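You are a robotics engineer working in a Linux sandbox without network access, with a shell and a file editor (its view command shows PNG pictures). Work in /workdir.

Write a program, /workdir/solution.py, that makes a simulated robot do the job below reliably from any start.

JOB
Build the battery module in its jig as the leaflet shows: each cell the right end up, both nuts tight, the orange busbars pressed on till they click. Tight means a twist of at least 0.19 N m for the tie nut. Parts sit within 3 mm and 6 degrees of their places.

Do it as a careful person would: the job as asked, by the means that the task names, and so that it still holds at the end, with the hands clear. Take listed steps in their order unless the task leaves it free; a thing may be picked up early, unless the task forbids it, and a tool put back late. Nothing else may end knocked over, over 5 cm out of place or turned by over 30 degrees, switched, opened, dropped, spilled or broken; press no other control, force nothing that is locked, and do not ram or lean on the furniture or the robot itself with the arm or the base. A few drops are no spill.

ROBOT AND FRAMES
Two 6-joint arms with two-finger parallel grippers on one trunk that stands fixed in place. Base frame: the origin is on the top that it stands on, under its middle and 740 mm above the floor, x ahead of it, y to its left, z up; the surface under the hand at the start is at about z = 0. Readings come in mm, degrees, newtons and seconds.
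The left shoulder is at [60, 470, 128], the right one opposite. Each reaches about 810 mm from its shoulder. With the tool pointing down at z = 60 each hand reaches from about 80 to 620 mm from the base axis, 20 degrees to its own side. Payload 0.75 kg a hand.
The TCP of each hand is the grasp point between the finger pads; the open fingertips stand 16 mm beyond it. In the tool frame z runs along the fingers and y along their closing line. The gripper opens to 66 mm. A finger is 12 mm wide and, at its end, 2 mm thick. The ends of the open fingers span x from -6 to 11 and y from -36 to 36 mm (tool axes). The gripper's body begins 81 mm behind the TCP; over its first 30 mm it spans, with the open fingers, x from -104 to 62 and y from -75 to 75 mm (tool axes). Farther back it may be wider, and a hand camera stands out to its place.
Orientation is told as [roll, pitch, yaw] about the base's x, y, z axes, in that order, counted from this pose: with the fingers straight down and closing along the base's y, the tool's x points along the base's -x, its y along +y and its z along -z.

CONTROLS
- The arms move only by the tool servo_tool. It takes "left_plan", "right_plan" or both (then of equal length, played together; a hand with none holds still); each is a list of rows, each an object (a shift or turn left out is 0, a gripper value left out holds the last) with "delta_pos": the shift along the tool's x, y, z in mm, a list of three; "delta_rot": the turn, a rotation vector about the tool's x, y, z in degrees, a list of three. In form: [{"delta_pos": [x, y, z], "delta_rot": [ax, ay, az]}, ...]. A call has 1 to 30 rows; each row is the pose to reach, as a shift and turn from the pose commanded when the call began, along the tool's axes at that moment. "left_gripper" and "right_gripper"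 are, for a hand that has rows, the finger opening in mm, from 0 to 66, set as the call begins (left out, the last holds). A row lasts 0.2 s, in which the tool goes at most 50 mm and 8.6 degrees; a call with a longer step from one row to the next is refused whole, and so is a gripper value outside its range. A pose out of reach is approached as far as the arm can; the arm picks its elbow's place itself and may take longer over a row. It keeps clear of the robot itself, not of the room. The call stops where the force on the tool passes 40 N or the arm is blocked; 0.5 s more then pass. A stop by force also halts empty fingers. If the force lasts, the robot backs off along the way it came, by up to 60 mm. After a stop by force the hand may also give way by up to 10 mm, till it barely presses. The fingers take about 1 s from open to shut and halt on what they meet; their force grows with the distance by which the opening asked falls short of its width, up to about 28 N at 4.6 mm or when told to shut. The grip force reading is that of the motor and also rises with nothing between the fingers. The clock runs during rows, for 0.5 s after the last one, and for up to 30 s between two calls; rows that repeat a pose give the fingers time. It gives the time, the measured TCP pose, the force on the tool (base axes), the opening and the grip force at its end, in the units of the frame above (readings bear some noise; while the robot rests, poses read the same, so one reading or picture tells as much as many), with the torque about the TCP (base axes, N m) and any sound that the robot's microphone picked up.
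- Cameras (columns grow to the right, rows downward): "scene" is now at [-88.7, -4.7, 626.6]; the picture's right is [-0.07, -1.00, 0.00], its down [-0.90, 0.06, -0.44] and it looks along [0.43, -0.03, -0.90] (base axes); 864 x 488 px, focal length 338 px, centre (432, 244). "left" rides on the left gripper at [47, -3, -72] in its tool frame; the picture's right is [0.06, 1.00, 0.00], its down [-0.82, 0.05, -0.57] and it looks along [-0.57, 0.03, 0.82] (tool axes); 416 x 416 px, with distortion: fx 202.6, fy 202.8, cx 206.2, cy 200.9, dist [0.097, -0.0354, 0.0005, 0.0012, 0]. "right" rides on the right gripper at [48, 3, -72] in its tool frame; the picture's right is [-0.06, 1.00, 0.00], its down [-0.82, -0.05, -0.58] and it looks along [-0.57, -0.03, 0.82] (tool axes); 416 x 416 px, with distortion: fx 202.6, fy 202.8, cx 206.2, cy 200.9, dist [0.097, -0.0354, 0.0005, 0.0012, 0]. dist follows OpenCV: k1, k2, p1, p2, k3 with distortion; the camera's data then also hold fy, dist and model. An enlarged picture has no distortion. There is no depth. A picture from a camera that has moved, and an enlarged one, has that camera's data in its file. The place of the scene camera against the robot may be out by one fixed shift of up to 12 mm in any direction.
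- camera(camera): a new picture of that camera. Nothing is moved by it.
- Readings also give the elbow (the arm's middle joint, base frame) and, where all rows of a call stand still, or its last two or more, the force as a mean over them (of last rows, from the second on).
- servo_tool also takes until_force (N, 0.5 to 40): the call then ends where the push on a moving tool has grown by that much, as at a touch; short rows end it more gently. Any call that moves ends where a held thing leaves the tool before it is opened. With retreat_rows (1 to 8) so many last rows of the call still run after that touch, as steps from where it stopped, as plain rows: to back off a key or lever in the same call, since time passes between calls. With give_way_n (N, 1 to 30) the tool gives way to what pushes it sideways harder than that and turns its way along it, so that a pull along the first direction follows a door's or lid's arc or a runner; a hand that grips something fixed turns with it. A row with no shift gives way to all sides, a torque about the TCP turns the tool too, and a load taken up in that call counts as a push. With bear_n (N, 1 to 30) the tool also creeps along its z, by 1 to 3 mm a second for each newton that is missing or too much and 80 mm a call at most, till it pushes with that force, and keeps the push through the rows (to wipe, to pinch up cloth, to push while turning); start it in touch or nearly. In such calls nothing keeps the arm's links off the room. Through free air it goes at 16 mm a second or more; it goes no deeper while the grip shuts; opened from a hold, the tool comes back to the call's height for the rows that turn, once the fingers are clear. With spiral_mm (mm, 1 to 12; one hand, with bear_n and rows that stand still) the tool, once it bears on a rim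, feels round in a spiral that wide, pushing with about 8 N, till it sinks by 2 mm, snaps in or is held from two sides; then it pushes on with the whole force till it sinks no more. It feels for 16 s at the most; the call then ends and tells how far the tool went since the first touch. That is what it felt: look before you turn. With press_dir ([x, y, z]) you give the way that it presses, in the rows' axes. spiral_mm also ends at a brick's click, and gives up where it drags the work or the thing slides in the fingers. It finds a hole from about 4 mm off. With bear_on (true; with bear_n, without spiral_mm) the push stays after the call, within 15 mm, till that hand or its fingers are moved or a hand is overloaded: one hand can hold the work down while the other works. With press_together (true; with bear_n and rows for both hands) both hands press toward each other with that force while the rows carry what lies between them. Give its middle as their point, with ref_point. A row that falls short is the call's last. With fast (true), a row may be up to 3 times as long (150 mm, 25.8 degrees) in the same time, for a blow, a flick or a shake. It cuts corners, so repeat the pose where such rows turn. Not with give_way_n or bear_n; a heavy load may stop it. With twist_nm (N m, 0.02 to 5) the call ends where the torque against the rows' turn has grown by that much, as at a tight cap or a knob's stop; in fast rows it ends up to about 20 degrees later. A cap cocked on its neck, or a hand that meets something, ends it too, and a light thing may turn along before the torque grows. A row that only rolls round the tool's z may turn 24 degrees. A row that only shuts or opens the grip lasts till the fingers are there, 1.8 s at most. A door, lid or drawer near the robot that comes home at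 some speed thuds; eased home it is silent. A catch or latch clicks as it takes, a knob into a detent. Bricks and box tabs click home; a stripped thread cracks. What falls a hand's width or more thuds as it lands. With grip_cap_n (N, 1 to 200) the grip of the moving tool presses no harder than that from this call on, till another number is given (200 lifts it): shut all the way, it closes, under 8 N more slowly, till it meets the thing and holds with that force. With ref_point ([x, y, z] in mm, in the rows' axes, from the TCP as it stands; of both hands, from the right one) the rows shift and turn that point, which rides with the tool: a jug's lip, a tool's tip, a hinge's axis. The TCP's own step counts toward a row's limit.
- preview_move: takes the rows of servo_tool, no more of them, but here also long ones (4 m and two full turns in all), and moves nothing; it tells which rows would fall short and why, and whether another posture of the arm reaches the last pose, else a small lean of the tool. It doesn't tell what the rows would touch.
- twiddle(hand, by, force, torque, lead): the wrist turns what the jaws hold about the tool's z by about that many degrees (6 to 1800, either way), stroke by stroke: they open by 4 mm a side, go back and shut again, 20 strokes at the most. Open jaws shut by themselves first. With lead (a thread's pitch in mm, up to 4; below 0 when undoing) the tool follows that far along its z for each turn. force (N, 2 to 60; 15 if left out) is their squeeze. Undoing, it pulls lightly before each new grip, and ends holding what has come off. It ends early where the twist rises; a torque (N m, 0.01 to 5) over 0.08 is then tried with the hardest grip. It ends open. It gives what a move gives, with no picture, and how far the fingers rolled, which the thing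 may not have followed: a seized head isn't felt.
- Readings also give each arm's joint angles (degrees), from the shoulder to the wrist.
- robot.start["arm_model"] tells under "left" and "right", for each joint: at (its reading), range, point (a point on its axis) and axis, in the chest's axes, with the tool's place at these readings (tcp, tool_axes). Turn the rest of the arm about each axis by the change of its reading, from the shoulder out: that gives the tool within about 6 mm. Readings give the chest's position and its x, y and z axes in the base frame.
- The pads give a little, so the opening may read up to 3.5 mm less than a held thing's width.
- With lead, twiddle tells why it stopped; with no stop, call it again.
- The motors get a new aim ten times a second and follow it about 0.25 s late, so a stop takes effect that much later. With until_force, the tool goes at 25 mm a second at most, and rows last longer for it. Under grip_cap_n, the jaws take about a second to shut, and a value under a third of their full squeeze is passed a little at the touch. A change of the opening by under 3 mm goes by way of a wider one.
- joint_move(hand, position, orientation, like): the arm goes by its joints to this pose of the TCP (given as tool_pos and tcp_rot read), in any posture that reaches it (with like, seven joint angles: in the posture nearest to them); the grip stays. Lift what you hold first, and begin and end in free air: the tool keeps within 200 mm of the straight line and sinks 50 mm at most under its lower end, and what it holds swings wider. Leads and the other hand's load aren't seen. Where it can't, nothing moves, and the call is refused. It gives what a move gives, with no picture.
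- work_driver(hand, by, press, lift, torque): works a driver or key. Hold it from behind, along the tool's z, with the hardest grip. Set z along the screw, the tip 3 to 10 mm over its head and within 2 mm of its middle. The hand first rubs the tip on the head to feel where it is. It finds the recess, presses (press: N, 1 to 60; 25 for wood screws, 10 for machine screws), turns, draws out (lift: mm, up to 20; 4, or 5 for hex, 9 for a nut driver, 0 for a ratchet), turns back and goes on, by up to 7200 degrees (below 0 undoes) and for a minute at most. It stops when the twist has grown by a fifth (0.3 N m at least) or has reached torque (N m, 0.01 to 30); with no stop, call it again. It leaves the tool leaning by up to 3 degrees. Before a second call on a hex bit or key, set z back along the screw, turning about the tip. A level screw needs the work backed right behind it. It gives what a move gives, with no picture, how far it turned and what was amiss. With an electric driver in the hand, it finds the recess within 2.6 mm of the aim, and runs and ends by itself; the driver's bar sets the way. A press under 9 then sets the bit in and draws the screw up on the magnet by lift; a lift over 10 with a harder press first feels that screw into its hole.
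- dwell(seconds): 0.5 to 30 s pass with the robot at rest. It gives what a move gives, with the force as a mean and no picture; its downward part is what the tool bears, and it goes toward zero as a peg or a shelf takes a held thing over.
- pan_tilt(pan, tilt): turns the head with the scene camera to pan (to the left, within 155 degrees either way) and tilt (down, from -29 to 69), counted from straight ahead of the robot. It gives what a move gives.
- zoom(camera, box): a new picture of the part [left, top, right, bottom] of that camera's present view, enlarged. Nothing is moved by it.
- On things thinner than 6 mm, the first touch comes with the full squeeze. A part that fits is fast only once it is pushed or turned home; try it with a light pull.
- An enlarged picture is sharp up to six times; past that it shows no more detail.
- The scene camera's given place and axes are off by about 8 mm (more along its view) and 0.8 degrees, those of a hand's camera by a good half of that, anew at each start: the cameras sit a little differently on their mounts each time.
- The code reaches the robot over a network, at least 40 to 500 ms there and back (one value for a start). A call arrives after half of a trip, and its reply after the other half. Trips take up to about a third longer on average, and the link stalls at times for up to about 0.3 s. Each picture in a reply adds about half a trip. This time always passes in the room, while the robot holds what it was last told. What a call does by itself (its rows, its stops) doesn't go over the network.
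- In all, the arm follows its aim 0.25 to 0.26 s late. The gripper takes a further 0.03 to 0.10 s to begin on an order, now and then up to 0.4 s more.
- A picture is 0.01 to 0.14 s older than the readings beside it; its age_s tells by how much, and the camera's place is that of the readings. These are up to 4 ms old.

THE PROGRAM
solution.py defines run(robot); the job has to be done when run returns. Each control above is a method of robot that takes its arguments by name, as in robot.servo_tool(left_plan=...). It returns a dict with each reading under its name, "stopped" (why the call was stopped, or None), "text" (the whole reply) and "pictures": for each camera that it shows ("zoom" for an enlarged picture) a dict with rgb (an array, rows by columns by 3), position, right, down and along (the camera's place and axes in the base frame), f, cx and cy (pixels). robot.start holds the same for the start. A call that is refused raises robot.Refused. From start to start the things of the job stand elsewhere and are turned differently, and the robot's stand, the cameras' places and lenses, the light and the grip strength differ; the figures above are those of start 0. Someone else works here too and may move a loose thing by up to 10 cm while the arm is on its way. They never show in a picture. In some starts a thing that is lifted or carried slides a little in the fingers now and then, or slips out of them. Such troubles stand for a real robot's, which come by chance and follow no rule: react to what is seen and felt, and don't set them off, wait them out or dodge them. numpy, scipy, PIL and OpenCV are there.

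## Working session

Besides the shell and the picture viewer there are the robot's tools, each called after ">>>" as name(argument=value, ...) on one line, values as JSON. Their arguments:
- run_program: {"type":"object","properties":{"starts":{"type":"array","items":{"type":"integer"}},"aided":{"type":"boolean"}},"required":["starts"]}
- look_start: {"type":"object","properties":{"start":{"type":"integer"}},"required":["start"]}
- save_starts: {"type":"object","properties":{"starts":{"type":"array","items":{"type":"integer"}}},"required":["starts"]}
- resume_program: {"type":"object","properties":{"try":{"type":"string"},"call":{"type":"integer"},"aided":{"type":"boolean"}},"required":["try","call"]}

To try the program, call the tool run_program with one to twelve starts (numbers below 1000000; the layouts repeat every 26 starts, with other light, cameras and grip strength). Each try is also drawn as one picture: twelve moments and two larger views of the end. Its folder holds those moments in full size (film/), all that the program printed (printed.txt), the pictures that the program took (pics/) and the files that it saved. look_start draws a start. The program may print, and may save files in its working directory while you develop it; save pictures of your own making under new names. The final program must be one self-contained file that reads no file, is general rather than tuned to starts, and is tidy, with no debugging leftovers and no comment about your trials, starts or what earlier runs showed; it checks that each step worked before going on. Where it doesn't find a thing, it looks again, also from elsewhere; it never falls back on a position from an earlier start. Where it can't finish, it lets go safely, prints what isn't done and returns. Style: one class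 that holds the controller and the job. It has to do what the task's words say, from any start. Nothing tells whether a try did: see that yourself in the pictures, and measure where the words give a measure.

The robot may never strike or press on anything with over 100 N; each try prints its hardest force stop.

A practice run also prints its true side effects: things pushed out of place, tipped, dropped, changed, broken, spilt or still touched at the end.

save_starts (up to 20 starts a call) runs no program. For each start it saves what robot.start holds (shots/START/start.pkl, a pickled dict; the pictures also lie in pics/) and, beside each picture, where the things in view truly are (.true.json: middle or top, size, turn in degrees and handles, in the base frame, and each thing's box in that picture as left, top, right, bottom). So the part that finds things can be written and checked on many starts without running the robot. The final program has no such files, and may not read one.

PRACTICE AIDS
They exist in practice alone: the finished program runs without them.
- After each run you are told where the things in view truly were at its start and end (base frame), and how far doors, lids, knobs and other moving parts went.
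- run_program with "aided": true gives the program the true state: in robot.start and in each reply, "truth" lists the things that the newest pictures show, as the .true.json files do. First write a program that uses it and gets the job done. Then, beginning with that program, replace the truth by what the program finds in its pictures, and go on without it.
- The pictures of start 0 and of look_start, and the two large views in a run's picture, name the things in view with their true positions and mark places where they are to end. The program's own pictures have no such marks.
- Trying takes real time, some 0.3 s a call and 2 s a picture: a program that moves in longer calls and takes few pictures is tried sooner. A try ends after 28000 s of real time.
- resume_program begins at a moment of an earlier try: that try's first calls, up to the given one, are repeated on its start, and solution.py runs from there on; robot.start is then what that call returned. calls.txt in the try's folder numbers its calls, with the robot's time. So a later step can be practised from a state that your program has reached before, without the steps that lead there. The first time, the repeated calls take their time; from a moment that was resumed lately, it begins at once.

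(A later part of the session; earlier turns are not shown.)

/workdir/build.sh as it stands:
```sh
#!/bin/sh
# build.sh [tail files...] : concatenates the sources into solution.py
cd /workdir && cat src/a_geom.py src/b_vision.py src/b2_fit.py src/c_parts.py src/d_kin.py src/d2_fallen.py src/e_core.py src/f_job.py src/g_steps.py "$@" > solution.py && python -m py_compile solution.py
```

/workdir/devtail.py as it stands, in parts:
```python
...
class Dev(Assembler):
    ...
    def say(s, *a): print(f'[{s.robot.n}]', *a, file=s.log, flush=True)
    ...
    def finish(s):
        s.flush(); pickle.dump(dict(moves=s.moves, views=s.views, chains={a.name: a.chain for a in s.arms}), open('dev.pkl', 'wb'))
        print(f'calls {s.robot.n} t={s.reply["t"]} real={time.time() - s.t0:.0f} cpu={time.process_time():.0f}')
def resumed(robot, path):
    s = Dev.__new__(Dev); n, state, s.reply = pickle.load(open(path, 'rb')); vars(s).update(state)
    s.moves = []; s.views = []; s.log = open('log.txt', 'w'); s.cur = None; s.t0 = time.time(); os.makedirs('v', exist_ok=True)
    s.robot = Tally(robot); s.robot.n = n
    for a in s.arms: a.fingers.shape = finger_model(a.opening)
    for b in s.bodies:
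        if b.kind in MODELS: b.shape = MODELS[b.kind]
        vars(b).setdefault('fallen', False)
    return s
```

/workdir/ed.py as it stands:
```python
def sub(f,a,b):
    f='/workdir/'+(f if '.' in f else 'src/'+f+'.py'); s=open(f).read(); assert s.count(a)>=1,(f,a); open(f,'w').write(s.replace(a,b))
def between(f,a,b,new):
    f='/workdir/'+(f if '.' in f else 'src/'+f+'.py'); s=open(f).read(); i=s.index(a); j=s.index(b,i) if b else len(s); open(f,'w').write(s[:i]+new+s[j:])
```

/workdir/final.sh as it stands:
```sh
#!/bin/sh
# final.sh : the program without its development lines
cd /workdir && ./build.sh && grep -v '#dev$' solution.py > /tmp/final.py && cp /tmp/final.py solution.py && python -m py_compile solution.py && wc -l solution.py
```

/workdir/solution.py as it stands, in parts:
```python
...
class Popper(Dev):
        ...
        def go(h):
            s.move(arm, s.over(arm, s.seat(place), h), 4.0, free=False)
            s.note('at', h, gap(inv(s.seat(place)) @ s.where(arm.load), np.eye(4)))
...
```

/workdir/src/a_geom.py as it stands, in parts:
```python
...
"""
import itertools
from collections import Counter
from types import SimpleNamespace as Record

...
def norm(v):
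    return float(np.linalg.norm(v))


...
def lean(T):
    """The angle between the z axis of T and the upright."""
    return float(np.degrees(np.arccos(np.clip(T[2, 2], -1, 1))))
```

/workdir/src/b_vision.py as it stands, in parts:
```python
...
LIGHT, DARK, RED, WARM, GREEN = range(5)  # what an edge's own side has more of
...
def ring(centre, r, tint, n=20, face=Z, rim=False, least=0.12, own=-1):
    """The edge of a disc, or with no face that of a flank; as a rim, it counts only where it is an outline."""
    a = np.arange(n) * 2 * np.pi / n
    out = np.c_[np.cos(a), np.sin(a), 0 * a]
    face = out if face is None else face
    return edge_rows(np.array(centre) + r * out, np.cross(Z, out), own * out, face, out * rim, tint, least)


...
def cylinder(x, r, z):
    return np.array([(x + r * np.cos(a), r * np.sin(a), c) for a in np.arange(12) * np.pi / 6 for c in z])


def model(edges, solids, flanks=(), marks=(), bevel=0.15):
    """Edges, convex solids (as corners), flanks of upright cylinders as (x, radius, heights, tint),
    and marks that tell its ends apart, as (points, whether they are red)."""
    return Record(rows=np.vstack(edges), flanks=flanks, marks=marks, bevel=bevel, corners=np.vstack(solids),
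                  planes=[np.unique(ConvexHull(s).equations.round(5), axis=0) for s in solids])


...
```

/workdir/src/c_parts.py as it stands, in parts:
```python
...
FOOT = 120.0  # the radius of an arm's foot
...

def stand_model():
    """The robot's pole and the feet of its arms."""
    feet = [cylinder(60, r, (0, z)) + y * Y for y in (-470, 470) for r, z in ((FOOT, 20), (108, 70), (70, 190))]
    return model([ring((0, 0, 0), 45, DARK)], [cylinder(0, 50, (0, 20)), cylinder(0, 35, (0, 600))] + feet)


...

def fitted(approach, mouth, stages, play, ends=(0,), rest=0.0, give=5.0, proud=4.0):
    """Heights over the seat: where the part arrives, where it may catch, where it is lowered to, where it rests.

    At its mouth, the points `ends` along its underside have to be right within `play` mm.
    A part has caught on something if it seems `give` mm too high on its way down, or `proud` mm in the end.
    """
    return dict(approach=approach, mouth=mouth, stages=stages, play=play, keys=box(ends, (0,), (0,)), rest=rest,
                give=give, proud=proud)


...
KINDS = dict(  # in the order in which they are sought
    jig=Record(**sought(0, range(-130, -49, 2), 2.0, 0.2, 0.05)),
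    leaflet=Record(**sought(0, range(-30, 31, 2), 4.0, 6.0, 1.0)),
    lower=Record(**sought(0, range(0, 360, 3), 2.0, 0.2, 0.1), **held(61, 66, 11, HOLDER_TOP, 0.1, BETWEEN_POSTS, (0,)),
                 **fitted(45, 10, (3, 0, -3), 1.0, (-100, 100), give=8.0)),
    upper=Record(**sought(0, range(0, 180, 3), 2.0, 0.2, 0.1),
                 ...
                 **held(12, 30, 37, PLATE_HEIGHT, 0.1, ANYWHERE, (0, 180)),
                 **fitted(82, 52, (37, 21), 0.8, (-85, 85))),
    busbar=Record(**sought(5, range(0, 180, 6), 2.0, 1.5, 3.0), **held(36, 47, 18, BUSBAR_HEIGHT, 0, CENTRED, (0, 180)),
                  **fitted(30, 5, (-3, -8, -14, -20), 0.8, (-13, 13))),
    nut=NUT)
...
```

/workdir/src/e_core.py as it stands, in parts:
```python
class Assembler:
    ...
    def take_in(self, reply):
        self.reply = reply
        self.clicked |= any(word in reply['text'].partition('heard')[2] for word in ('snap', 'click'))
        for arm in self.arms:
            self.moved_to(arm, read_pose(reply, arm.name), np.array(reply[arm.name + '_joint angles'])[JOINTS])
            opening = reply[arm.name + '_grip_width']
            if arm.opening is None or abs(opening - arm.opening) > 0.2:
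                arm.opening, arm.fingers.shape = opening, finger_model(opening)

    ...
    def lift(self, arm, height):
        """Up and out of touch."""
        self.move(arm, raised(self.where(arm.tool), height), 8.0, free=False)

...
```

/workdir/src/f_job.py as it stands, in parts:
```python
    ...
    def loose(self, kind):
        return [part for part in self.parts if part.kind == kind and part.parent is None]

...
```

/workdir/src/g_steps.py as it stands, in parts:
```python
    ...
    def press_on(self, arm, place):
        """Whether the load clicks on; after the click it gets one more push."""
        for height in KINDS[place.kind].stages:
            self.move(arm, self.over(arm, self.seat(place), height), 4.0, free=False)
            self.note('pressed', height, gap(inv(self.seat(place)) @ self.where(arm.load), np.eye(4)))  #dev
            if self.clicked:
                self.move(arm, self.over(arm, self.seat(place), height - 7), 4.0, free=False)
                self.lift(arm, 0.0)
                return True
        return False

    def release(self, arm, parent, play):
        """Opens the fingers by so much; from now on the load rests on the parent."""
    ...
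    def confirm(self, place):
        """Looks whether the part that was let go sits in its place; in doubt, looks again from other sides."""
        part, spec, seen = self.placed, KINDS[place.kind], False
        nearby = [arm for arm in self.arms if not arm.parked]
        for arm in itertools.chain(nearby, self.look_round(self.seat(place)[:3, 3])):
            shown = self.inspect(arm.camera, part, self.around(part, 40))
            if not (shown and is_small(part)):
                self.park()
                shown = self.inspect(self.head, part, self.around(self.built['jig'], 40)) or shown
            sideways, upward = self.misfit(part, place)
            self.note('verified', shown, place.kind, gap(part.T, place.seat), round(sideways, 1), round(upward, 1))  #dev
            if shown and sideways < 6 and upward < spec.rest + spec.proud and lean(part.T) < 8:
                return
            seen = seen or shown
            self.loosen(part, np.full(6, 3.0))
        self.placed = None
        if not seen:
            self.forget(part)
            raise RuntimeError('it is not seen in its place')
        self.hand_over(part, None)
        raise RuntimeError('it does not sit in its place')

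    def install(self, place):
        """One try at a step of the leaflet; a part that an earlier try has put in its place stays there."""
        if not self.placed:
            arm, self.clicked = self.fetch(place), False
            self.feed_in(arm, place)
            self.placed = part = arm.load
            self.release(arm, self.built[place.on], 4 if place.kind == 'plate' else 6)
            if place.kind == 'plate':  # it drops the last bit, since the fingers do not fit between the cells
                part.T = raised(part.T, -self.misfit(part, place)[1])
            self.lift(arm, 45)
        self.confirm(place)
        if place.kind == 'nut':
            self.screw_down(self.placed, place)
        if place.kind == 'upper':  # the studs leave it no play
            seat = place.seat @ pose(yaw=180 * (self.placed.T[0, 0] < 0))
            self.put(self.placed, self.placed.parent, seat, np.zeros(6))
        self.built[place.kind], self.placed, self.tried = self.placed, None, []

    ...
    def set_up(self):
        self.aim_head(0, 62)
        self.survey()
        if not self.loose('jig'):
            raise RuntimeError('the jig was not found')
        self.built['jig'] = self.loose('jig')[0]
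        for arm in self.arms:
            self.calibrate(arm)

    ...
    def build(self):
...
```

```bash
cd /workdir && cp -r src old/src_053 && python - <<'EOF'
from ed import *
sub('a_geom', "import itertools\n", "import itertools\nimport re\n")
sub('e_core', """        self.clicked |= any(word in reply['text'].partition('heard')[2] for word in ('snap', 'click'))
""", """        for sound in re.findall('snap|click|pop', reply['text'].partition('heard')[2]):
            self.clicked = sound != 'pop'
""")
sub('g_steps', '''        """Whether the load clicks on; after the click it gets one more push."""''',
 '''        """Whether the load clicks on; it then gets one more push, which is eased but never turns into a pull."""''')
sub('g_steps', """                self.lift(arm, 0.0)
                return True""", """                self.lift(arm, -1.0)
                return True""")
sub('g_steps', """            self.release(arm, self.built[place.on], 4 if place.kind == 'plate' else 6)""",
 """            self.release(arm, self.built[place.on], KINDS[place.kind].free)""")
sub('g_steps', """            if shown and sideways < 6 and upward < spec.rest + spec.proud and lean(part.T) < 8:
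                return
""", """            fast = self.clicked or place.kind != 'busbar'
            if shown and fast and sideways < 6 and upward < spec.rest + spec.proud and lean(part.T) < 8:
                return
""")
sub('c_parts', """def fitted(approach, mouth, stages, play, ends=(0,), rest=0.0, give=5.0, proud=4.0):""",
 """def fitted(approach, mouth, stages, play, ends=(0,), rest=0.0, give=5.0, proud=4.0, free=6.0):""")
sub('c_parts', """or `proud` mm in the end.
""", """or `proud` mm in the end.
    The fingers open by `free` mm to let it go.
""")
sub('c_parts', "give=give, proud=proud)", "give=give, proud=proud, free=free)")
sub('c_parts', "**fitted(82, 52, (37, 21), 0.8, (-85, 85))),", "**fitted(82, 52, (37, 21), 0.8, (-85, 85), free=4.0)),")
sub('c_parts', "**fitted(30, 5, (-3, -8, -14, -20), 0.8, (-13, 13))),", "**fitted(30, 5, (-3, -8, -14, -20), 0.8, (-13, 13), free=30.0)),")
between('c_parts', "def stand_model():", "\n\nMODELS", '''def stand_model(cells=()):
    """The robot's pole, the feet of its arms, and the tray around some cells that stand at these points."""
    solids = [cylinder(0, 50, (0, 20)), cylinder(0, 35, (0, 600))]
    solids += [cylinder(60, r, (0, z)) + y * Y for y in (-470, 470) for r, z in ((FOOT, 20), (108, 70), (70, 190))]
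    if len(cells):
        near = cells[np.linalg.norm(cells - np.median(cells, axis=0), axis=1) < 110]
        solids += [np.vstack([cylinder(0, 30, (0, 24)) + cell * (1, 1, 0) for cell in near])] if len(near) else []
    return model([ring((0, 0, 0), 45, DARK)], solids)
''')
sub('g_steps', """        self.built['jig'] = self.loose('jig')[0]
""", """        self.built['jig'] = self.loose('jig')[0]
        self.stand.shape = stand_model(np.array([cell.T[:3, 3] for cell in self.loose('plus') + self.loose('minus')]))
""")
EOF
grep -n "def stand_model" -B3 -A14 src/c_parts.py; sed -i 's/        if b.kind in MODELS: b.shape = MODELS\[b.kind\]/        if b.kind in MODELS and b.kind != "stand": b.shape = MODELS[b.kind]/' devtail.py
cat > x10.py <<'EOF'


class Popper(Dev):
    pops = 1
    def take_in(s, reply):
        super().take_in(reply)
        if 'heard' in reply['text'] and hasattr(s, 'log'): s.say('HEARD', reply['text'].partition('heard')[2][:40].split('\n')[0])
    def press_on(s, arm, place):
        r = super().press_on(arm, place)
        if s.pops and r:
            s.pops -= 1; s.lift(arm, 2.0)
        return r
def run(robot):
    s = resumed(robot, PATH); s.__class__ = Popper
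    s.build()
    s.finish()
PATH = '/workdir/runs/051_start184/cp_19.pkl'
EOF
./build.sh devtail.py x10.py
```

```text
109-    return model(edges, [np.array([(x, y, z) for x, z in ((0, 0), (165, 253), (330, 0)) for y in (-214, 214)])])
110-
111-
112:def stand_model(cells=()):
113-    """The robot's pole, the feet of its arms, and the tray around some cells that stand at these points."""
114-    solids = [cylinder(0, 50, (0, 20)), cylinder(0, 35, (0, 600))]
115-    solids += [cylinder(60, r, (0, z)) + y * Y for y in (-470, 470) for r, z in ((FOOT, 20), (108, 70), (70, 190))]
116-    if len(cells):
117-        near = cells[np.linalg.norm(cells - np.median(cells, axis=0), axis=1) < 110]
118-        solids += [np.vstack([cylinder(0, 30, (0, 24)) + cell * (1, 1, 0) for cell in near])] if len(near) else []
119-    return model([ring((0, 0, 0), 45, DARK)], solids)
120-
121-
122-MODELS = dict(leaflet=leaflet_model(), stand=stand_model(), jig=jig_model(), lower=lower_model(), upper=upper_model(),
123-              plus=cell_model(True), minus=cell_model(False), plate=plate_model(), nut=nut_model(),
124-              busbar=busbar_model())
125-
126-
```

>>> resume_program(try="051_start184", call=879)

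```text
start 184: the program ran to its end; ended at 1757 s after 69 calls; force stops 0; side effects: none; picture: runs/054_start184/film.png
truly, at the start (base frame, mm): lower cell holder middle [61.0, -183.0, 47.0], turned 109.0 degrees; cooling plate middle [346.0, 263.0, 21.0], turned 74.0 degrees; upper cell holder middle [319.0, -435.0, 7.0], turned 4.0 degrees; module cell middle [103.0, 253.0, 39.0], turned -80.0 degrees; module cell middle [50.0, 288.0, 39.0], turned -33.0 degrees; module cell middle [65.0, 201.0, 39.0], turned 14.0 degrees; module cell middle [140.0, 304.0, 39.0], turned 61.0 degrees; module cell middle [163.0, 174.0, 39.0], turned 108.0 degrees; module cell middle [73.0, 158.0, 39.0], turned 155.0 degrees; module cell middle [118.0, 166.0, 39.0], turned -158.0 degrees; module cell middle [57.0, 245.0, 39.0], turned -111.0 degrees; module cell middle [110.0, 210.0, 39.0], turned -64.0 degrees; module cell middle [148.0, 261.0, 39.0], turned -17.0 degrees; module cell middle [95.0, 296.0, 39.0], turned 30.0 degrees; module cell middle [156.0, 218.0, 39.0], turned 77.0 degrees; insulated busbar middle [400.0, 44.0, 17.0], turned -92.0 degrees
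truly, at the end (base frame, mm): lower cell holder middle [222.0, -40.0, 57.0], turned -90.0 degrees; cooling plate middle [222.0, -41.0, 53.0], turned 90.0 degrees; upper cell holder middle [222.0, -40.0, 82.0], turned 90.0 degrees; module cell middle [204.0, 25.0, 49.0], turned 51.0 degrees; module cell middle [204.0, -54.0, 49.0], turned -137.0 degrees; module cell middle [204.0, -1.0, 49.0], turned -69.0 degrees; module cell middle [204.0, -80.0, 49.0], turned 18.0 degrees; module cell middle [93.0, 6.0, 11.0], turned 176.0 degrees; module cell middle [204.0, -106.0, 49.0], turned -88.0 degrees; module cell middle [204.0, -27.0, 49.0], turned 84.0 degrees; module cell middle [325.0, 146.0, 11.0], turned -105.0 degrees; module cell middle [240.0, -105.0, 49.0], turned 167.0 degrees; insulated busbar middle [222.0, 12.0, 97.0], turned -90.0 degrees; insulated busbar middle [222.0, -40.0, 97.0], turned -91.0 degrees; insulated busbar middle [222.0, -92.0, 97.0], turned -90.0 degrees; tie nut middle [222.0, -146.0, 97.0], turned -32.0 degrees
Trouble with a busbar: it does not sit in its place.
The module is built.
calls 948 t=1756.9 real=84 cpu=5
```

```bash
cd /workdir && grep -v " sees " runs/054_start184/log.txt | cut -c1-170 | tail -70
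```

```text
[879] ** choice busbar right 1.7 0.6 180 [ -1.08   0.    28.25  12.56  -0.   179.56]
[880] r move to [ 398.  -117.4  100.6] err=[-0.6   0.13  3.64  0.39 -0.21  0.36] F=[1.4, 2.2, 4.1] g=46.7 
[882] r move to [ 398.2 -117.2   54.1] err=[-0.35 -0.5   1.54  0.23 -0.27 -0.02] F=[2.7, 0.8, 3.2] g=46.7 
[884] r move (contact) to [ 397.2 -115.6   31.3] err=[-1.48  0.95 -1.35  0.13  0.1  -0.2 ] F=[-4.5, -5.0, 0.9] g=46.7 
[885] r move to [ 398.5 -114.7   33.2] err=[-0.24  1.92  0.5   0.15 -0.12 -0.23] F=[-2.8, -1.7, -4.7] g=46.7 
[886] r move to [ 398.2 -115.7   33.4] err=[-0.55  0.93  0.7   0.04  0.08 -0.2 ] F=[5.5, 6.3, -1.8] g=46.7 
[887] r move to [ 399.3 -117.    32.4] err=[ 0.55 -0.37 -0.3   0.14 -0.22  0.15] F=[3.2, 3.2, 0.2] g=46.7 
[888] ** gripped 35.1 33.4 [ 0.52 -0.64 -0.4   0.13 -0.21  0.27]
[889] r move (contact) to [ 399.6 -116.8   80.1] err=[ 0.38  0.39  2.85  0.22 -0.16 -0.09] F=[-1.6, -1.4, -5.0] g=35.1 
[890] ** in hand [  5.     0.12  28.46  13.64   0.98 179.45] 35.1
[891] r move to [225.9 -94.  140.6] err=[-0.16 -1.15 -2.96 -0.11  0.22  0.14] F=[1.7, 3.3, 3.5] g=35.1 
[892] ** in hand [  4.67   0.02  28.91  13.32   0.59 179.47] 35.1
[893] r move (contact) to [226.5 -93.8 125.3] err=[ 0.26 -0.42  2.03 -0.12 -0.16 -0.2 ] F=[0.1, 1.5, 3.1] g=35.1 
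[894] ** in hand [   4.51   -0.04   29.08  -12.94   -0.05 -179.5 ] 35.1
[895] r move to [226.1 -93.5 125.9] err=[-0.29  0.03  2.47  0.25 -0.13 -0.25] F=[-4.2, -7.4, -2.3] g=35.1 
[896] r move to [225.7 -93.  124.3] err=[-0.59  0.53  0.86  0.15 -0.03  0.27] F=[-3.8, -2.3, 0.9] g=35.1 
[897] r move to [227.2 -93.7 123.9] err=[ 0.9  -0.16  0.55  0.15 -0.04  0.07] F=[0.6, 1.6, 2.9] g=35.1 
[898] r move to [226.4 -93.6 123.4] err=[ 0.09 -0.06  0.04  0.05  0.05 -0.21] F=[-0.9, -4.1, -0.3] g=35.1 
[899] HEARD : snap
[899] r move (contact) to [226.1 -92.4 112.8] err=[-0.23  1.08  1.42  0.16  0.08  0.17] F=[1.3, 0.6, 11.6] g=35.1 
[899] ** pressed -3 [-1.18 -0.29 -1.63 -0.07  0.15  0.17]
[900] r move (contact) to [226.2 -92.4 112.7] err=[-0.24  1.12  8.28  0.47  0.    0.21] F=[-0.4, -2.2, 20.8] g=35.1 
[901] r move (contact) to [226.1 -92.4 112.8] err=[-0.11  0.    1.1   0.    0.    0.01] F=[-1.4, -3.4, 5.5] g=35.1 
[902] HEARD : pop
[902] r move (contact) to [226.  -92.3 116.1] err=[-0.08  0.09  1.3  -0.11  0.09 -0.1 ] F=[-1.0, -2.1, -4.8] g=35.1 
[904] r move (contact) to [227.  -89.7 164.8] err=[ 0.8   1.42  2.54  0.17 -0.26 -0.06] F=[0.6, 0.4, -4.1] g=65.9 
[905] ** verified True busbar [ 0.06 -0.28  0.32 -0.76 -0.07  0.12] 0.3 0.3
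[906] r move to [ 275.1 -141.6  225.3] err=[-1.08  1.31  0.98  0.12 -0.05 -0.11] F=[-0.5, -1.3, -2.1] g=65.9 
[907] ** verified True busbar [-0.94 -1.5  -1.79  0.14  0.35 -0.1 ] 1.8 -1.7
[909] r move to [157.4 -87.5 225.4] err=[-0.01  0.55  1.28  0.11  0.07  0.26] F=[0.0, 0.1, -0.9] g=65.9 
[910] ** verified True busbar [ 0.25 -0.21  0.24 -0.83 -0.12  0.04] 0.3 0.3
[911] r move to [ 198.3 -156.3  224.5] err=[ 0.46  2.03  0.26 -0.09  0.1   0.03] F=[2.4, 7.3, 1.9] g=65.9 
[912] ** verified True busbar [-0.31  0.26 -0.53  0.03 -1.02  0.06] 0.4 -0.3
[912] ** MISHAP a busbar it does not sit in its place
[914] r move (contact) to [ 199.8 -156.8  254.8] err=[ 0.19  0.46  0.4   0.03  0.1  -0.04] F=[-3.1, -7.0, -5.3] g=65.9 
[915] r move to [ 330.9 -438.4  229.9] err=[ 1.04  0.5   0.53  0.07 -0.02  0.04] F=[3.6, 0.3, 1.3] g=65.9 
[924] ** choice busbar right 1.2 0.6 0 [ -1.08   0.    28.25  12.56  -0.   179.56]
[925] r move to [225.7 -94.6 180.2] err=[-0.58 -2.62  2.69  0.18  0.03 -0.08] F=[-1.6, -4.1, -3.3] g=47.0 
[927] r move to [225.8 -91.5 133.8] err=[-0.08  1.09  0.86 -0.07  0.02  0.18] F=[0.7, 0.8, 4.6] g=47.0 
[929] r move (contact) to [226.  -91.5 113.2] err=[-0.16  0.95  0.11  0.22 -0.01  0.34] F=[1.3, 1.4, 3.4] g=47.0 
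[930] r move to [225.5 -93.1 113.1] err=[-0.73 -0.62 -0.01 -0.21  0.25  0.08] F=[-0.6, 1.0, -3.0] g=47.0 
[931] r move to [227.1 -91.8 113.4] err=[ 0.86  0.69  0.19  0.11 -0.13 -0.18] F=[2.7, 3.9, 0.9] g=47.0 
[932] r move to [226.7 -92.3 113.1] err=[ 0.44  0.2  -0.12  0.01 -0.14 -0.18] F=[4.0, 7.7, -0.8] g=47.0 
[933] ** gripped 34.8 32.8 [-0.55 -0.79 -0.1  -0.2  -0.06  0.13]
[934] r move (contact) to [225.9 -91.9 158.9] err=[ 0.34  1.27  0.93  0.15  0.13 -0.1 ] F=[0.2, -0.3, -5.4] g=34.8 
[935] ** in hand [   4.22   -0.1    28.59  -12.36   -0.17 -179.57] 34.8
[936] r move to [225.7 -93.  143.6] err=[-0.28  0.48 -0.12  0.1   0.11  0.08] F=[0.8, 1.7, 2.8] g=34.8 
[937] ** in hand [   4.15   -0.1    28.69  -12.05   -0.07 -179.59] 34.8
[938] r move (contact) to [226.  -93.7 121.9] err=[ 0.02 -0.22 -1.02 -0.01 -0.19  0.13] F=[1.2, 1.3, 3.9] g=34.8 
[939] ** in hand [   4.1    -0.09   28.67  -12.08    0.01 -179.53] 34.8
[940] HEARD : snap
[940] r move (contact) to [226.3 -92.8 112.2] err=[ 0.24  0.71  1.33  0.09 -0.09  0.08] F=[1.0, 2.7, 14.9] g=34.8 
[940] ** pressed -3 [-0.79  0.26 -1.69  0.1   0.09  0.08]
[941] r move (contact) to [226.3 -92.9 112.1] err=[ 0.21  0.64  8.19  0.82 -0.35  0.09] F=[1.2, -1.5, 20.7] g=34.8 
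[942] r move (contact) to [226.3 -92.8 112.1] err=[-0.01  0.1   1.    0.1   0.11  0.02] F=[1.2, 0.9, 9.0] g=34.8 
[944] r move (contact) to [227.2 -92.3 158.3] err=[ 0.   -0.16  1.64  0.16 -0.27 -0.16] F=[0.5, -0.6, -5.5] g=65.9 
[945] ** verified True busbar [-0.08 -0.02 -1.06 -0.64 -0.97  0.16] 0.1 -0.8
[945] CHECKPOINT 20 t=1748.5 real=81
[947] r move (contact) to [227.8 -90.8 190.2] err=[ 0.26  0.9   0.81  0.2  -0.31 -0.18] F=[1.1, -0.4, -5.6] g=65.9 
[948] r move to [ 331.2 -439.4  230.3] err=[ 1.12 -0.16  0.88 -0.1  -0.06  0.09] F=[5.0, 0.1, 1.9] g=65.9 
```

```bash
cd /workdir && cat runs/*/replies.txt | grep -o "heard: [a-z, ]*" | sort | uniq -c; ./final.sh && cp solution.py old/final_055.py && awk 'length>120' solution.py | wc -l; grep -n "note\|checkpoint\|#dev\|open(" solution.py; python -m pyflakes solution.py 2>&1 | head; sed -n 50,330p solution.py
```

```text
      8 heard: pop
    127 heard: snap
     88 heard: thud
      4 heard: thud, thud
      1 heard: thud, thud, thud
1713 solution.py
0
python3.13: No module named pyflakes
    return np.asarray(points, float) @ T[:3, :3].T + T[:3, 3]


def nudge(T, step):
    """T shifted by step[:3] and turned about its own origin by step[3:], in the outer axes."""
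    return pose(T[:3, 3] + step[:3], rot(step[3:]) @ T[:3, :3])


def gap(A, B):
    """The step that nudges B onto A."""
    turn = Rotation.from_matrix(A[:3, :3] @ B[:3, :3].T).as_rotvec(degrees=True)
    return np.r_[A[:3, 3] - B[:3, 3], turn]


def lever(arm):
    """Turns a step about one point into the same step about a point that lies `arm` further."""
    L = np.eye(6)
    L[:3, 3:] = -skew(arm) * RAD
    return L


def turned(R):
    """Turns a step into other axes."""
    return np.kron(np.eye(2), R)


def raised(T, height):
    return pose(T[:3, 3] + height * Z, T[:3, :3])


def heading(v):
    return float(np.degrees(np.arctan2(v[1], v[0])))


def wrap(angle):
    return (angle + 180.0) % 360.0 - 180.0


def lean(T):
    """The angle between the z axis of T and the upright."""
    return float(np.degrees(np.arccos(np.clip(T[2, 2], -1, 1))))


# ---------------------------------------------------------------- edge models
# A row of a model: point, direction, own side, the face's normal, the other face's normal (only for
# an edge that counts as an outline), tint, the least cosine at which the face can be seen, and whether
# the edge is sure to show.

LIGHT, DARK, RED, WARM, GREEN = range(5)  # what an edge's own side has more of


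def edge_rows(points, along, inward, face, other, tint, least=0.12):
    n = len(points)
    vectors = [np.broadcast_to(v, (n, 3)) for v in (points, along, inward, face, other)]
    return np.hstack(vectors + [np.tile([tint, least, 1.0], (n, 1))])


def faint(rows):
    return np.c_[rows[:, :17], np.zeros(len(rows))]


def line(a, b, inward, face, tint, other=(0, 0, 0), step=3.0):
    a, b = np.array(a, float), np.array(b, float)
    n = max(2, round(norm(b - a) / step))
    return edge_rows(a + np.outer((np.arange(n) + 0.5) / n, b - a), (b - a) / norm(b - a), inward, face, other, tint)


def ring(centre, r, tint, n=20, face=Z, rim=False, least=0.12, own=-1):
    """The edge of a disc, or with no face that of a flank; as a rim, it counts only where it is an outline."""
    a = np.arange(n) * 2 * np.pi / n
    out = np.c_[np.cos(a), np.sin(a), 0 * a]
    face = out if face is None else face
    return edge_rows(np.array(centre) + r * out, np.cross(Z, out), own * out, face, out * rim, tint, least)


def top(x, y, z, tint, sides='xXyY', step=3.0):
    """The edges of a rectangle that faces up; x and X name its low and high side in x."""
    ends = {'x': ((x[0], y[0]), (x[0], y[1]), X), 'X': ((x[1], y[0]), (x[1], y[1]), -X),
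            'y': ((x[0], y[0]), (x[1], y[0]), Y), 'Y': ((x[0], y[1]), (x[1], y[1]), -Y)}
    return np.vstack([line((*a, z), (*b, z), inward, Z, tint, step=step) for a, b, inward in map(ends.get, sides)])


def outline(x, y, z, tint, skip='', step=3.0):
    """The outline of a box, without the edges of the faces named in skip."""
    span, axes, names, rows = (x, y, z), np.eye(3), ('xX', 'yY', 'zZ'), []
    for k, i, j in ((0, 1, 2), (1, 2, 0), (2, 0, 1)):
        for a, b in ((0, 0), (0, 1), (1, 0), (1, 1)):
            if names[i][a] not in skip and names[j][b] not in skip:
                ends = [axes[i] * span[i][a] + axes[j] * span[j][b] + axes[k] * end for end in span[k]]
                one, two = axes[i] * (2 * a - 1), axes[j] * (2 * b - 1)
                rows.append(line(*ends, -(one + two), one, tint, two, step))
    return np.vstack(rows)


def box(x, y, z):
    return np.array([(a, b, c) for a in x for b in y for c in z], float)


def cylinder(x, r, z):
    return np.array([(x + r * np.cos(a), r * np.sin(a), c) for a in np.arange(12) * np.pi / 6 for c in z])


def model(edges, solids, flanks=(), marks=(), bevel=0.15):
    """Edges, convex solids (as corners), flanks of upright cylinders as (x, radius, heights, tint),
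    and marks that tell its ends apart, as (points, whether they are red)."""
    return Record(rows=np.vstack(edges), flanks=flanks, marks=marks, bevel=bevel, corners=np.vstack(solids),
                  planes=[np.unique(ConvexHull(s).equations.round(5), axis=0) for s in solids])


def hidden(shape, eye, points, grow):
    """Which points lie behind the shape's solids (grown by so many mm), seen from the eye."""
    result = np.zeros(len(points), bool)
    for planes in shape.planes:
        rate = (points - eye) @ planes[:, :3].T
        t = (grow - planes[:, :3] @ eye - planes[:, 3]) / np.where(abs(rate) < 1e-9, 1e-9, rate)
        result |= np.where(rate < 0, t, 0.0).max(1) < np.where(rate >= 0, t, 1.0).min(1)
    return result


def depth_in(shape, points):
    """How deep each point lies in the shape's solids; below zero outside them."""
    return np.max([-(points @ planes[:, :3].T + planes[:, 3]).max(1) for planes in shape.planes], axis=0)


def facing(shape, eye):
    """Point, direction, own side, tint and sureness of the edge samples that the shape shows to the eye."""
    rows = shape.rows
    sight = eye - rows[:, :3]
    sight /= np.linalg.norm(sight, axis=1, keepdims=True)
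    one, two = (sight * rows[:, 9:12]).sum(1), (sight * rows[:, 12:15]).sum(1)
    is_outline = (one * two < 0) & (np.minimum(abs(one), abs(two)) > 0.03)
    found = [rows[np.where(rows[:, 12:15].any(1), is_outline, one > rows[:, 16])]]
    for x, r, heights, tint in shape.flanks:
        away = eye[:2] - (x, 0)
        for side in (-1, 1) if norm(away) > 1.8 * r else ():
            out = rot((heading(away) + side * np.arccos(r / norm(away)) / RAD) * Z)[:, 0]
            found.append(faint(edge_rows(x * X + r * out + np.outer(heights, Z), Z, -out, out, 0.0, tint)))
    rows = np.vstack(found)
    rows = rows[(rows[:, 16] > 0.5) | ~hidden(shape, eye, rows[:, :3], -0.6)]
    return rows[:, :3], rows[:, 3:6], rows[:, 6:9], rows[:, 15].astype(int), rows[:, 17] > 0


# ---------------------------------------------------------------- pictures

def tints(rgb):
    """How light, dark, red, warm and green the colours are."""
    r, g, b = rgb[..., 0], rgb[..., 1], rgb[..., 2]
    total = r + g + b + 30.0
    light = np.log(total)
    return np.stack([light, -light, 2.5 * (r - g) / total, 2.5 * (r - b) / total, 2.0 * (2 * g - r - b) / total], -1)


def camera_pose(picture):
    axes = np.array([picture[k] for k in ('right', 'down', 'along')], float).T
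    return pose(picture['position'], Rotation.from_matrix(axes).as_matrix())


def make_view(picture):
    """A picture without distortion, made ready for matching."""
    rgb = cv2.GaussianBlur(picture['rgb'].astype(np.float32), (0, 0), 0.6)
    return Record(rgb=rgb, tints=tints(rgb), size=np.array(rgb.shape[1::-1]), f=picture['f'],
                  centre=np.array([picture['cx'], picture['cy']]) - 0.5, told=camera_pose(picture))


def project(view, points):
    """Pixels of points that are given in the camera's axes."""
    return points[..., :2] / np.maximum(points[..., 2:], 1.0) * view.f + view.centre


def in_picture(view, points, margin=3):
    pixels = project(view, points)
    return (points[..., 2] > 10) & (pixels > margin).all(-1) & (pixels < view.size - 1 - margin).all(-1)


def pixels_at(view, layer, points):
    """What a layer of a view holds at some points in the camera's axes."""
    u = np.clip(np.rint(project(view, points)).astype(int), 0, view.size - 1)
    return layer[u[..., 1], u[..., 0]]


def frame_around(view, points, most):
    """A box of the view's own shape around points in the camera's axes, enlarging by `most` at the most."""
    pixels = np.clip(project(view, points), 0, view.size)
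    low, high = pixels.min(0), pixels.max(0)
    size = view.size * np.clip(((high - low) / view.size).max(), 1 / most, 1.0)
    corner = np.clip((low + high - size) / 2, 0, view.size - size)
    return [int(v) for v in np.r_[corner, corner + size]]


def edge_normals(view, points, along, inward):
    """Unit normals of edges in the picture, pointing to their own side."""
    pixels = project(view, points)
    step = project(view, points + 0.1 * along) - pixels
    normals = step[:, ::-1] * (1, -1) / (np.linalg.norm(step, axis=1, keepdims=True) + 1e-12)
    return normals * np.sign(((project(view, points + 0.1 * inward) - pixels) * normals).sum(1))[:, None]


def contrast(view, pixels, normals, tint, width):
    """For each set of pixels, how clearly the picture has the expected edges there."""
    def tint_at(spots):
        u = np.clip(np.rint(spots).astype(int), 0, view.size - 1)
        return view.tints[u[..., 1], u[..., 0], tint]
    return np.clip(tint_at(pixels + width * normals) - tint_at(pixels - width * normals), -0.1, 0.3).mean(-1)


def find_edges(view, pixels, normals, tint, reach):
    """Offsets of the three clearest fitting edges along each normal (nan where there is none)."""
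    def colours(spots):
        u = spots.astype(np.float32)
        return cv2.remap(view.rgb, u[..., 0], u[..., 1], cv2.INTER_LINEAR, borderMode=cv2.BORDER_REPLICATE)
    steps = np.arange(-reach - 3.0, reach + 3.1, 0.5)
    spots = pixels[:, None] + normals[:, None] * steps[None, :, None]
    side = normals[:, None, ::-1] * (0.8, -0.8)
    rgb = (colours(spots) + colours(spots + side) + colours(spots - side)) / 3
    own = np.take_along_axis(tints(rgb), tint[:, None, None], 2)[..., 0]
    rise = own[:, 6:] - own[:, :-6]
    peak = np.zeros_like(rise, bool)
    peak[:, 1:-1] = (rise[:, 1:-1] >= rise[:, :-2]) & (rise[:, 1:-1] > rise[:, 2:])
    score = np.where(peak & (rise > 0.08), rise, 0.0)
    best = np.argsort(-score, axis=1)[:, :3]
    strength = np.take_along_axis(score, best, 1)
    # The exact place is where the colour itself changes fastest.
    rows = np.arange(len(pixels))[:, None]
    swing = rgb[rows, best + 6] - rgb[rows, best]
    near = np.clip(best[..., None] + np.arange(-1, 8), 1, len(steps) - 2)
    slope = ((rgb[rows[..., None], near + 1] - rgb[rows[..., None], near - 1]) * swing[:, :, None]).sum(3)
    weight = np.maximum(slope - 0.5 * slope.max(2, keepdims=True), 0.0) + 1e-9
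    return np.where(strength > 0.3 * strength[:, :1], (weight * steps[near]).sum(2) / weight.sum(2), np.nan)


def search_table(view, camera, shape, level, area, yaws, grid=2.0):
    """Places where a shape may stand at a level within an area, best first, as (score, pose)."""
    rows = shape.rows
    rows = rows[(abs(rows[:, 5]) < 0.1) & (rows[:, 11] + rows[:, 14] > 0.5) & (rows[:, 17] > 0)]  # level, on top, sure
    rows = rows[np.linspace(0, len(rows) - 1, min(len(rows), 110)).astype(int)]
    pad = int(np.linalg.norm(rows[:, :2], axis=1).max() / grid) + 2
    xs, ys = (np.arange(low - pad * grid, high + pad * grid, grid) for low, high in area)
    nx, ny = len(xs) - 2 * pad, len(ys) - 2 * pad
    layers, slopes = {}, {}

    def slope(height, tint, sector):
        if (height, tint) not in layers:
            points = apply(inv(camera), np.stack(np.meshgrid(xs, ys, [level + height], indexing='ij'), -1)[:, :, 0])
            u = project(view, points).astype(np.float32)
            smooth = cv2.GaussianBlur(view.tints[..., tint], (0, 0), max(0.3, 0.4 * grid * view.f / camera[2, 3]))
            flat = cv2.remap(smooth, u[..., 0], u[..., 1], cv2.INTER_LINEAR, borderMode=cv2.BORDER_REPLICATE)
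            layers[height, tint] = np.float32(np.gradient(flat)) * 2 * in_picture(view, points)
        if (height, tint, sector) not in slopes:
            gx, gy = layers[height, tint]
            c, s = np.float32(np.cos(sector * np.pi / 8)), np.float32(np.sin(sector * np.pi / 8))
            slopes[height, tint, sector] = np.clip(c * gx + s * gy - 0.5 * abs(s * gx - c * gy), -0.05, 0.25)
        return slopes[height, tint, sector]

    best, best_yaw = np.full((nx, ny), -1.0, np.float32), np.zeros((nx, ny))
    for yaw in yaws:
        R, score = rot(yaw * Z), np.zeros((nx, ny), np.float32)
        for row in rows:
            i, j = np.rint((R @ row[:3])[:2] / grid).astype(int) + pad
            score += slope(round(row[2]), int(row[15]), round(heading(R @ row[6:9]) / 22.5) % 16)[i:i + nx, j:j + ny]
        best_yaw[score > best] = yaw
        best = np.maximum(best, score)
    peaks = np.argwhere(best == cv2.dilate(best, np.ones((9, 9), np.uint8)))
    peaks = peaks[np.argsort(-best[tuple(peaks.T)])[:24]]
    return [(best[i, j] / len(rows) / 0.25, pose((xs[i + pad], ys[j + pad], level), yaw=best_yaw[i, j]))
            for i, j in peaks]


def pixel_rates(view, points, origin):
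    """How the pixels of a body's points move with a step of the body about its origin."""
    x, y, z = points.T
    by_point = view.f / z[:, None, None] * np.stack([np.c_[z / z, 0 * z, -x / z], np.c_[0 * z, z / z, -y / z]], 1)
    return np.concatenate([by_point, np.cross((points - origin)[:, None], by_point) * RAD], 2)


def rough_step(view, samples, start, cov):
    """The likely step from start that lays the edges best onto the picture, by a narrowing random search."""
    points, along, inward, tint, _ = (part[::len(part) // 120 + 1] for part in samples)
    points, R = apply(start, points), start[:3, :3]
    normals, pixels = edge_normals(view, points, along @ R.T, inward @ R.T), project(view, points)
    root = np.linalg.cholesky(cov)
    rates = pixel_rates(view, points, start[:3, 3]) @ root
```

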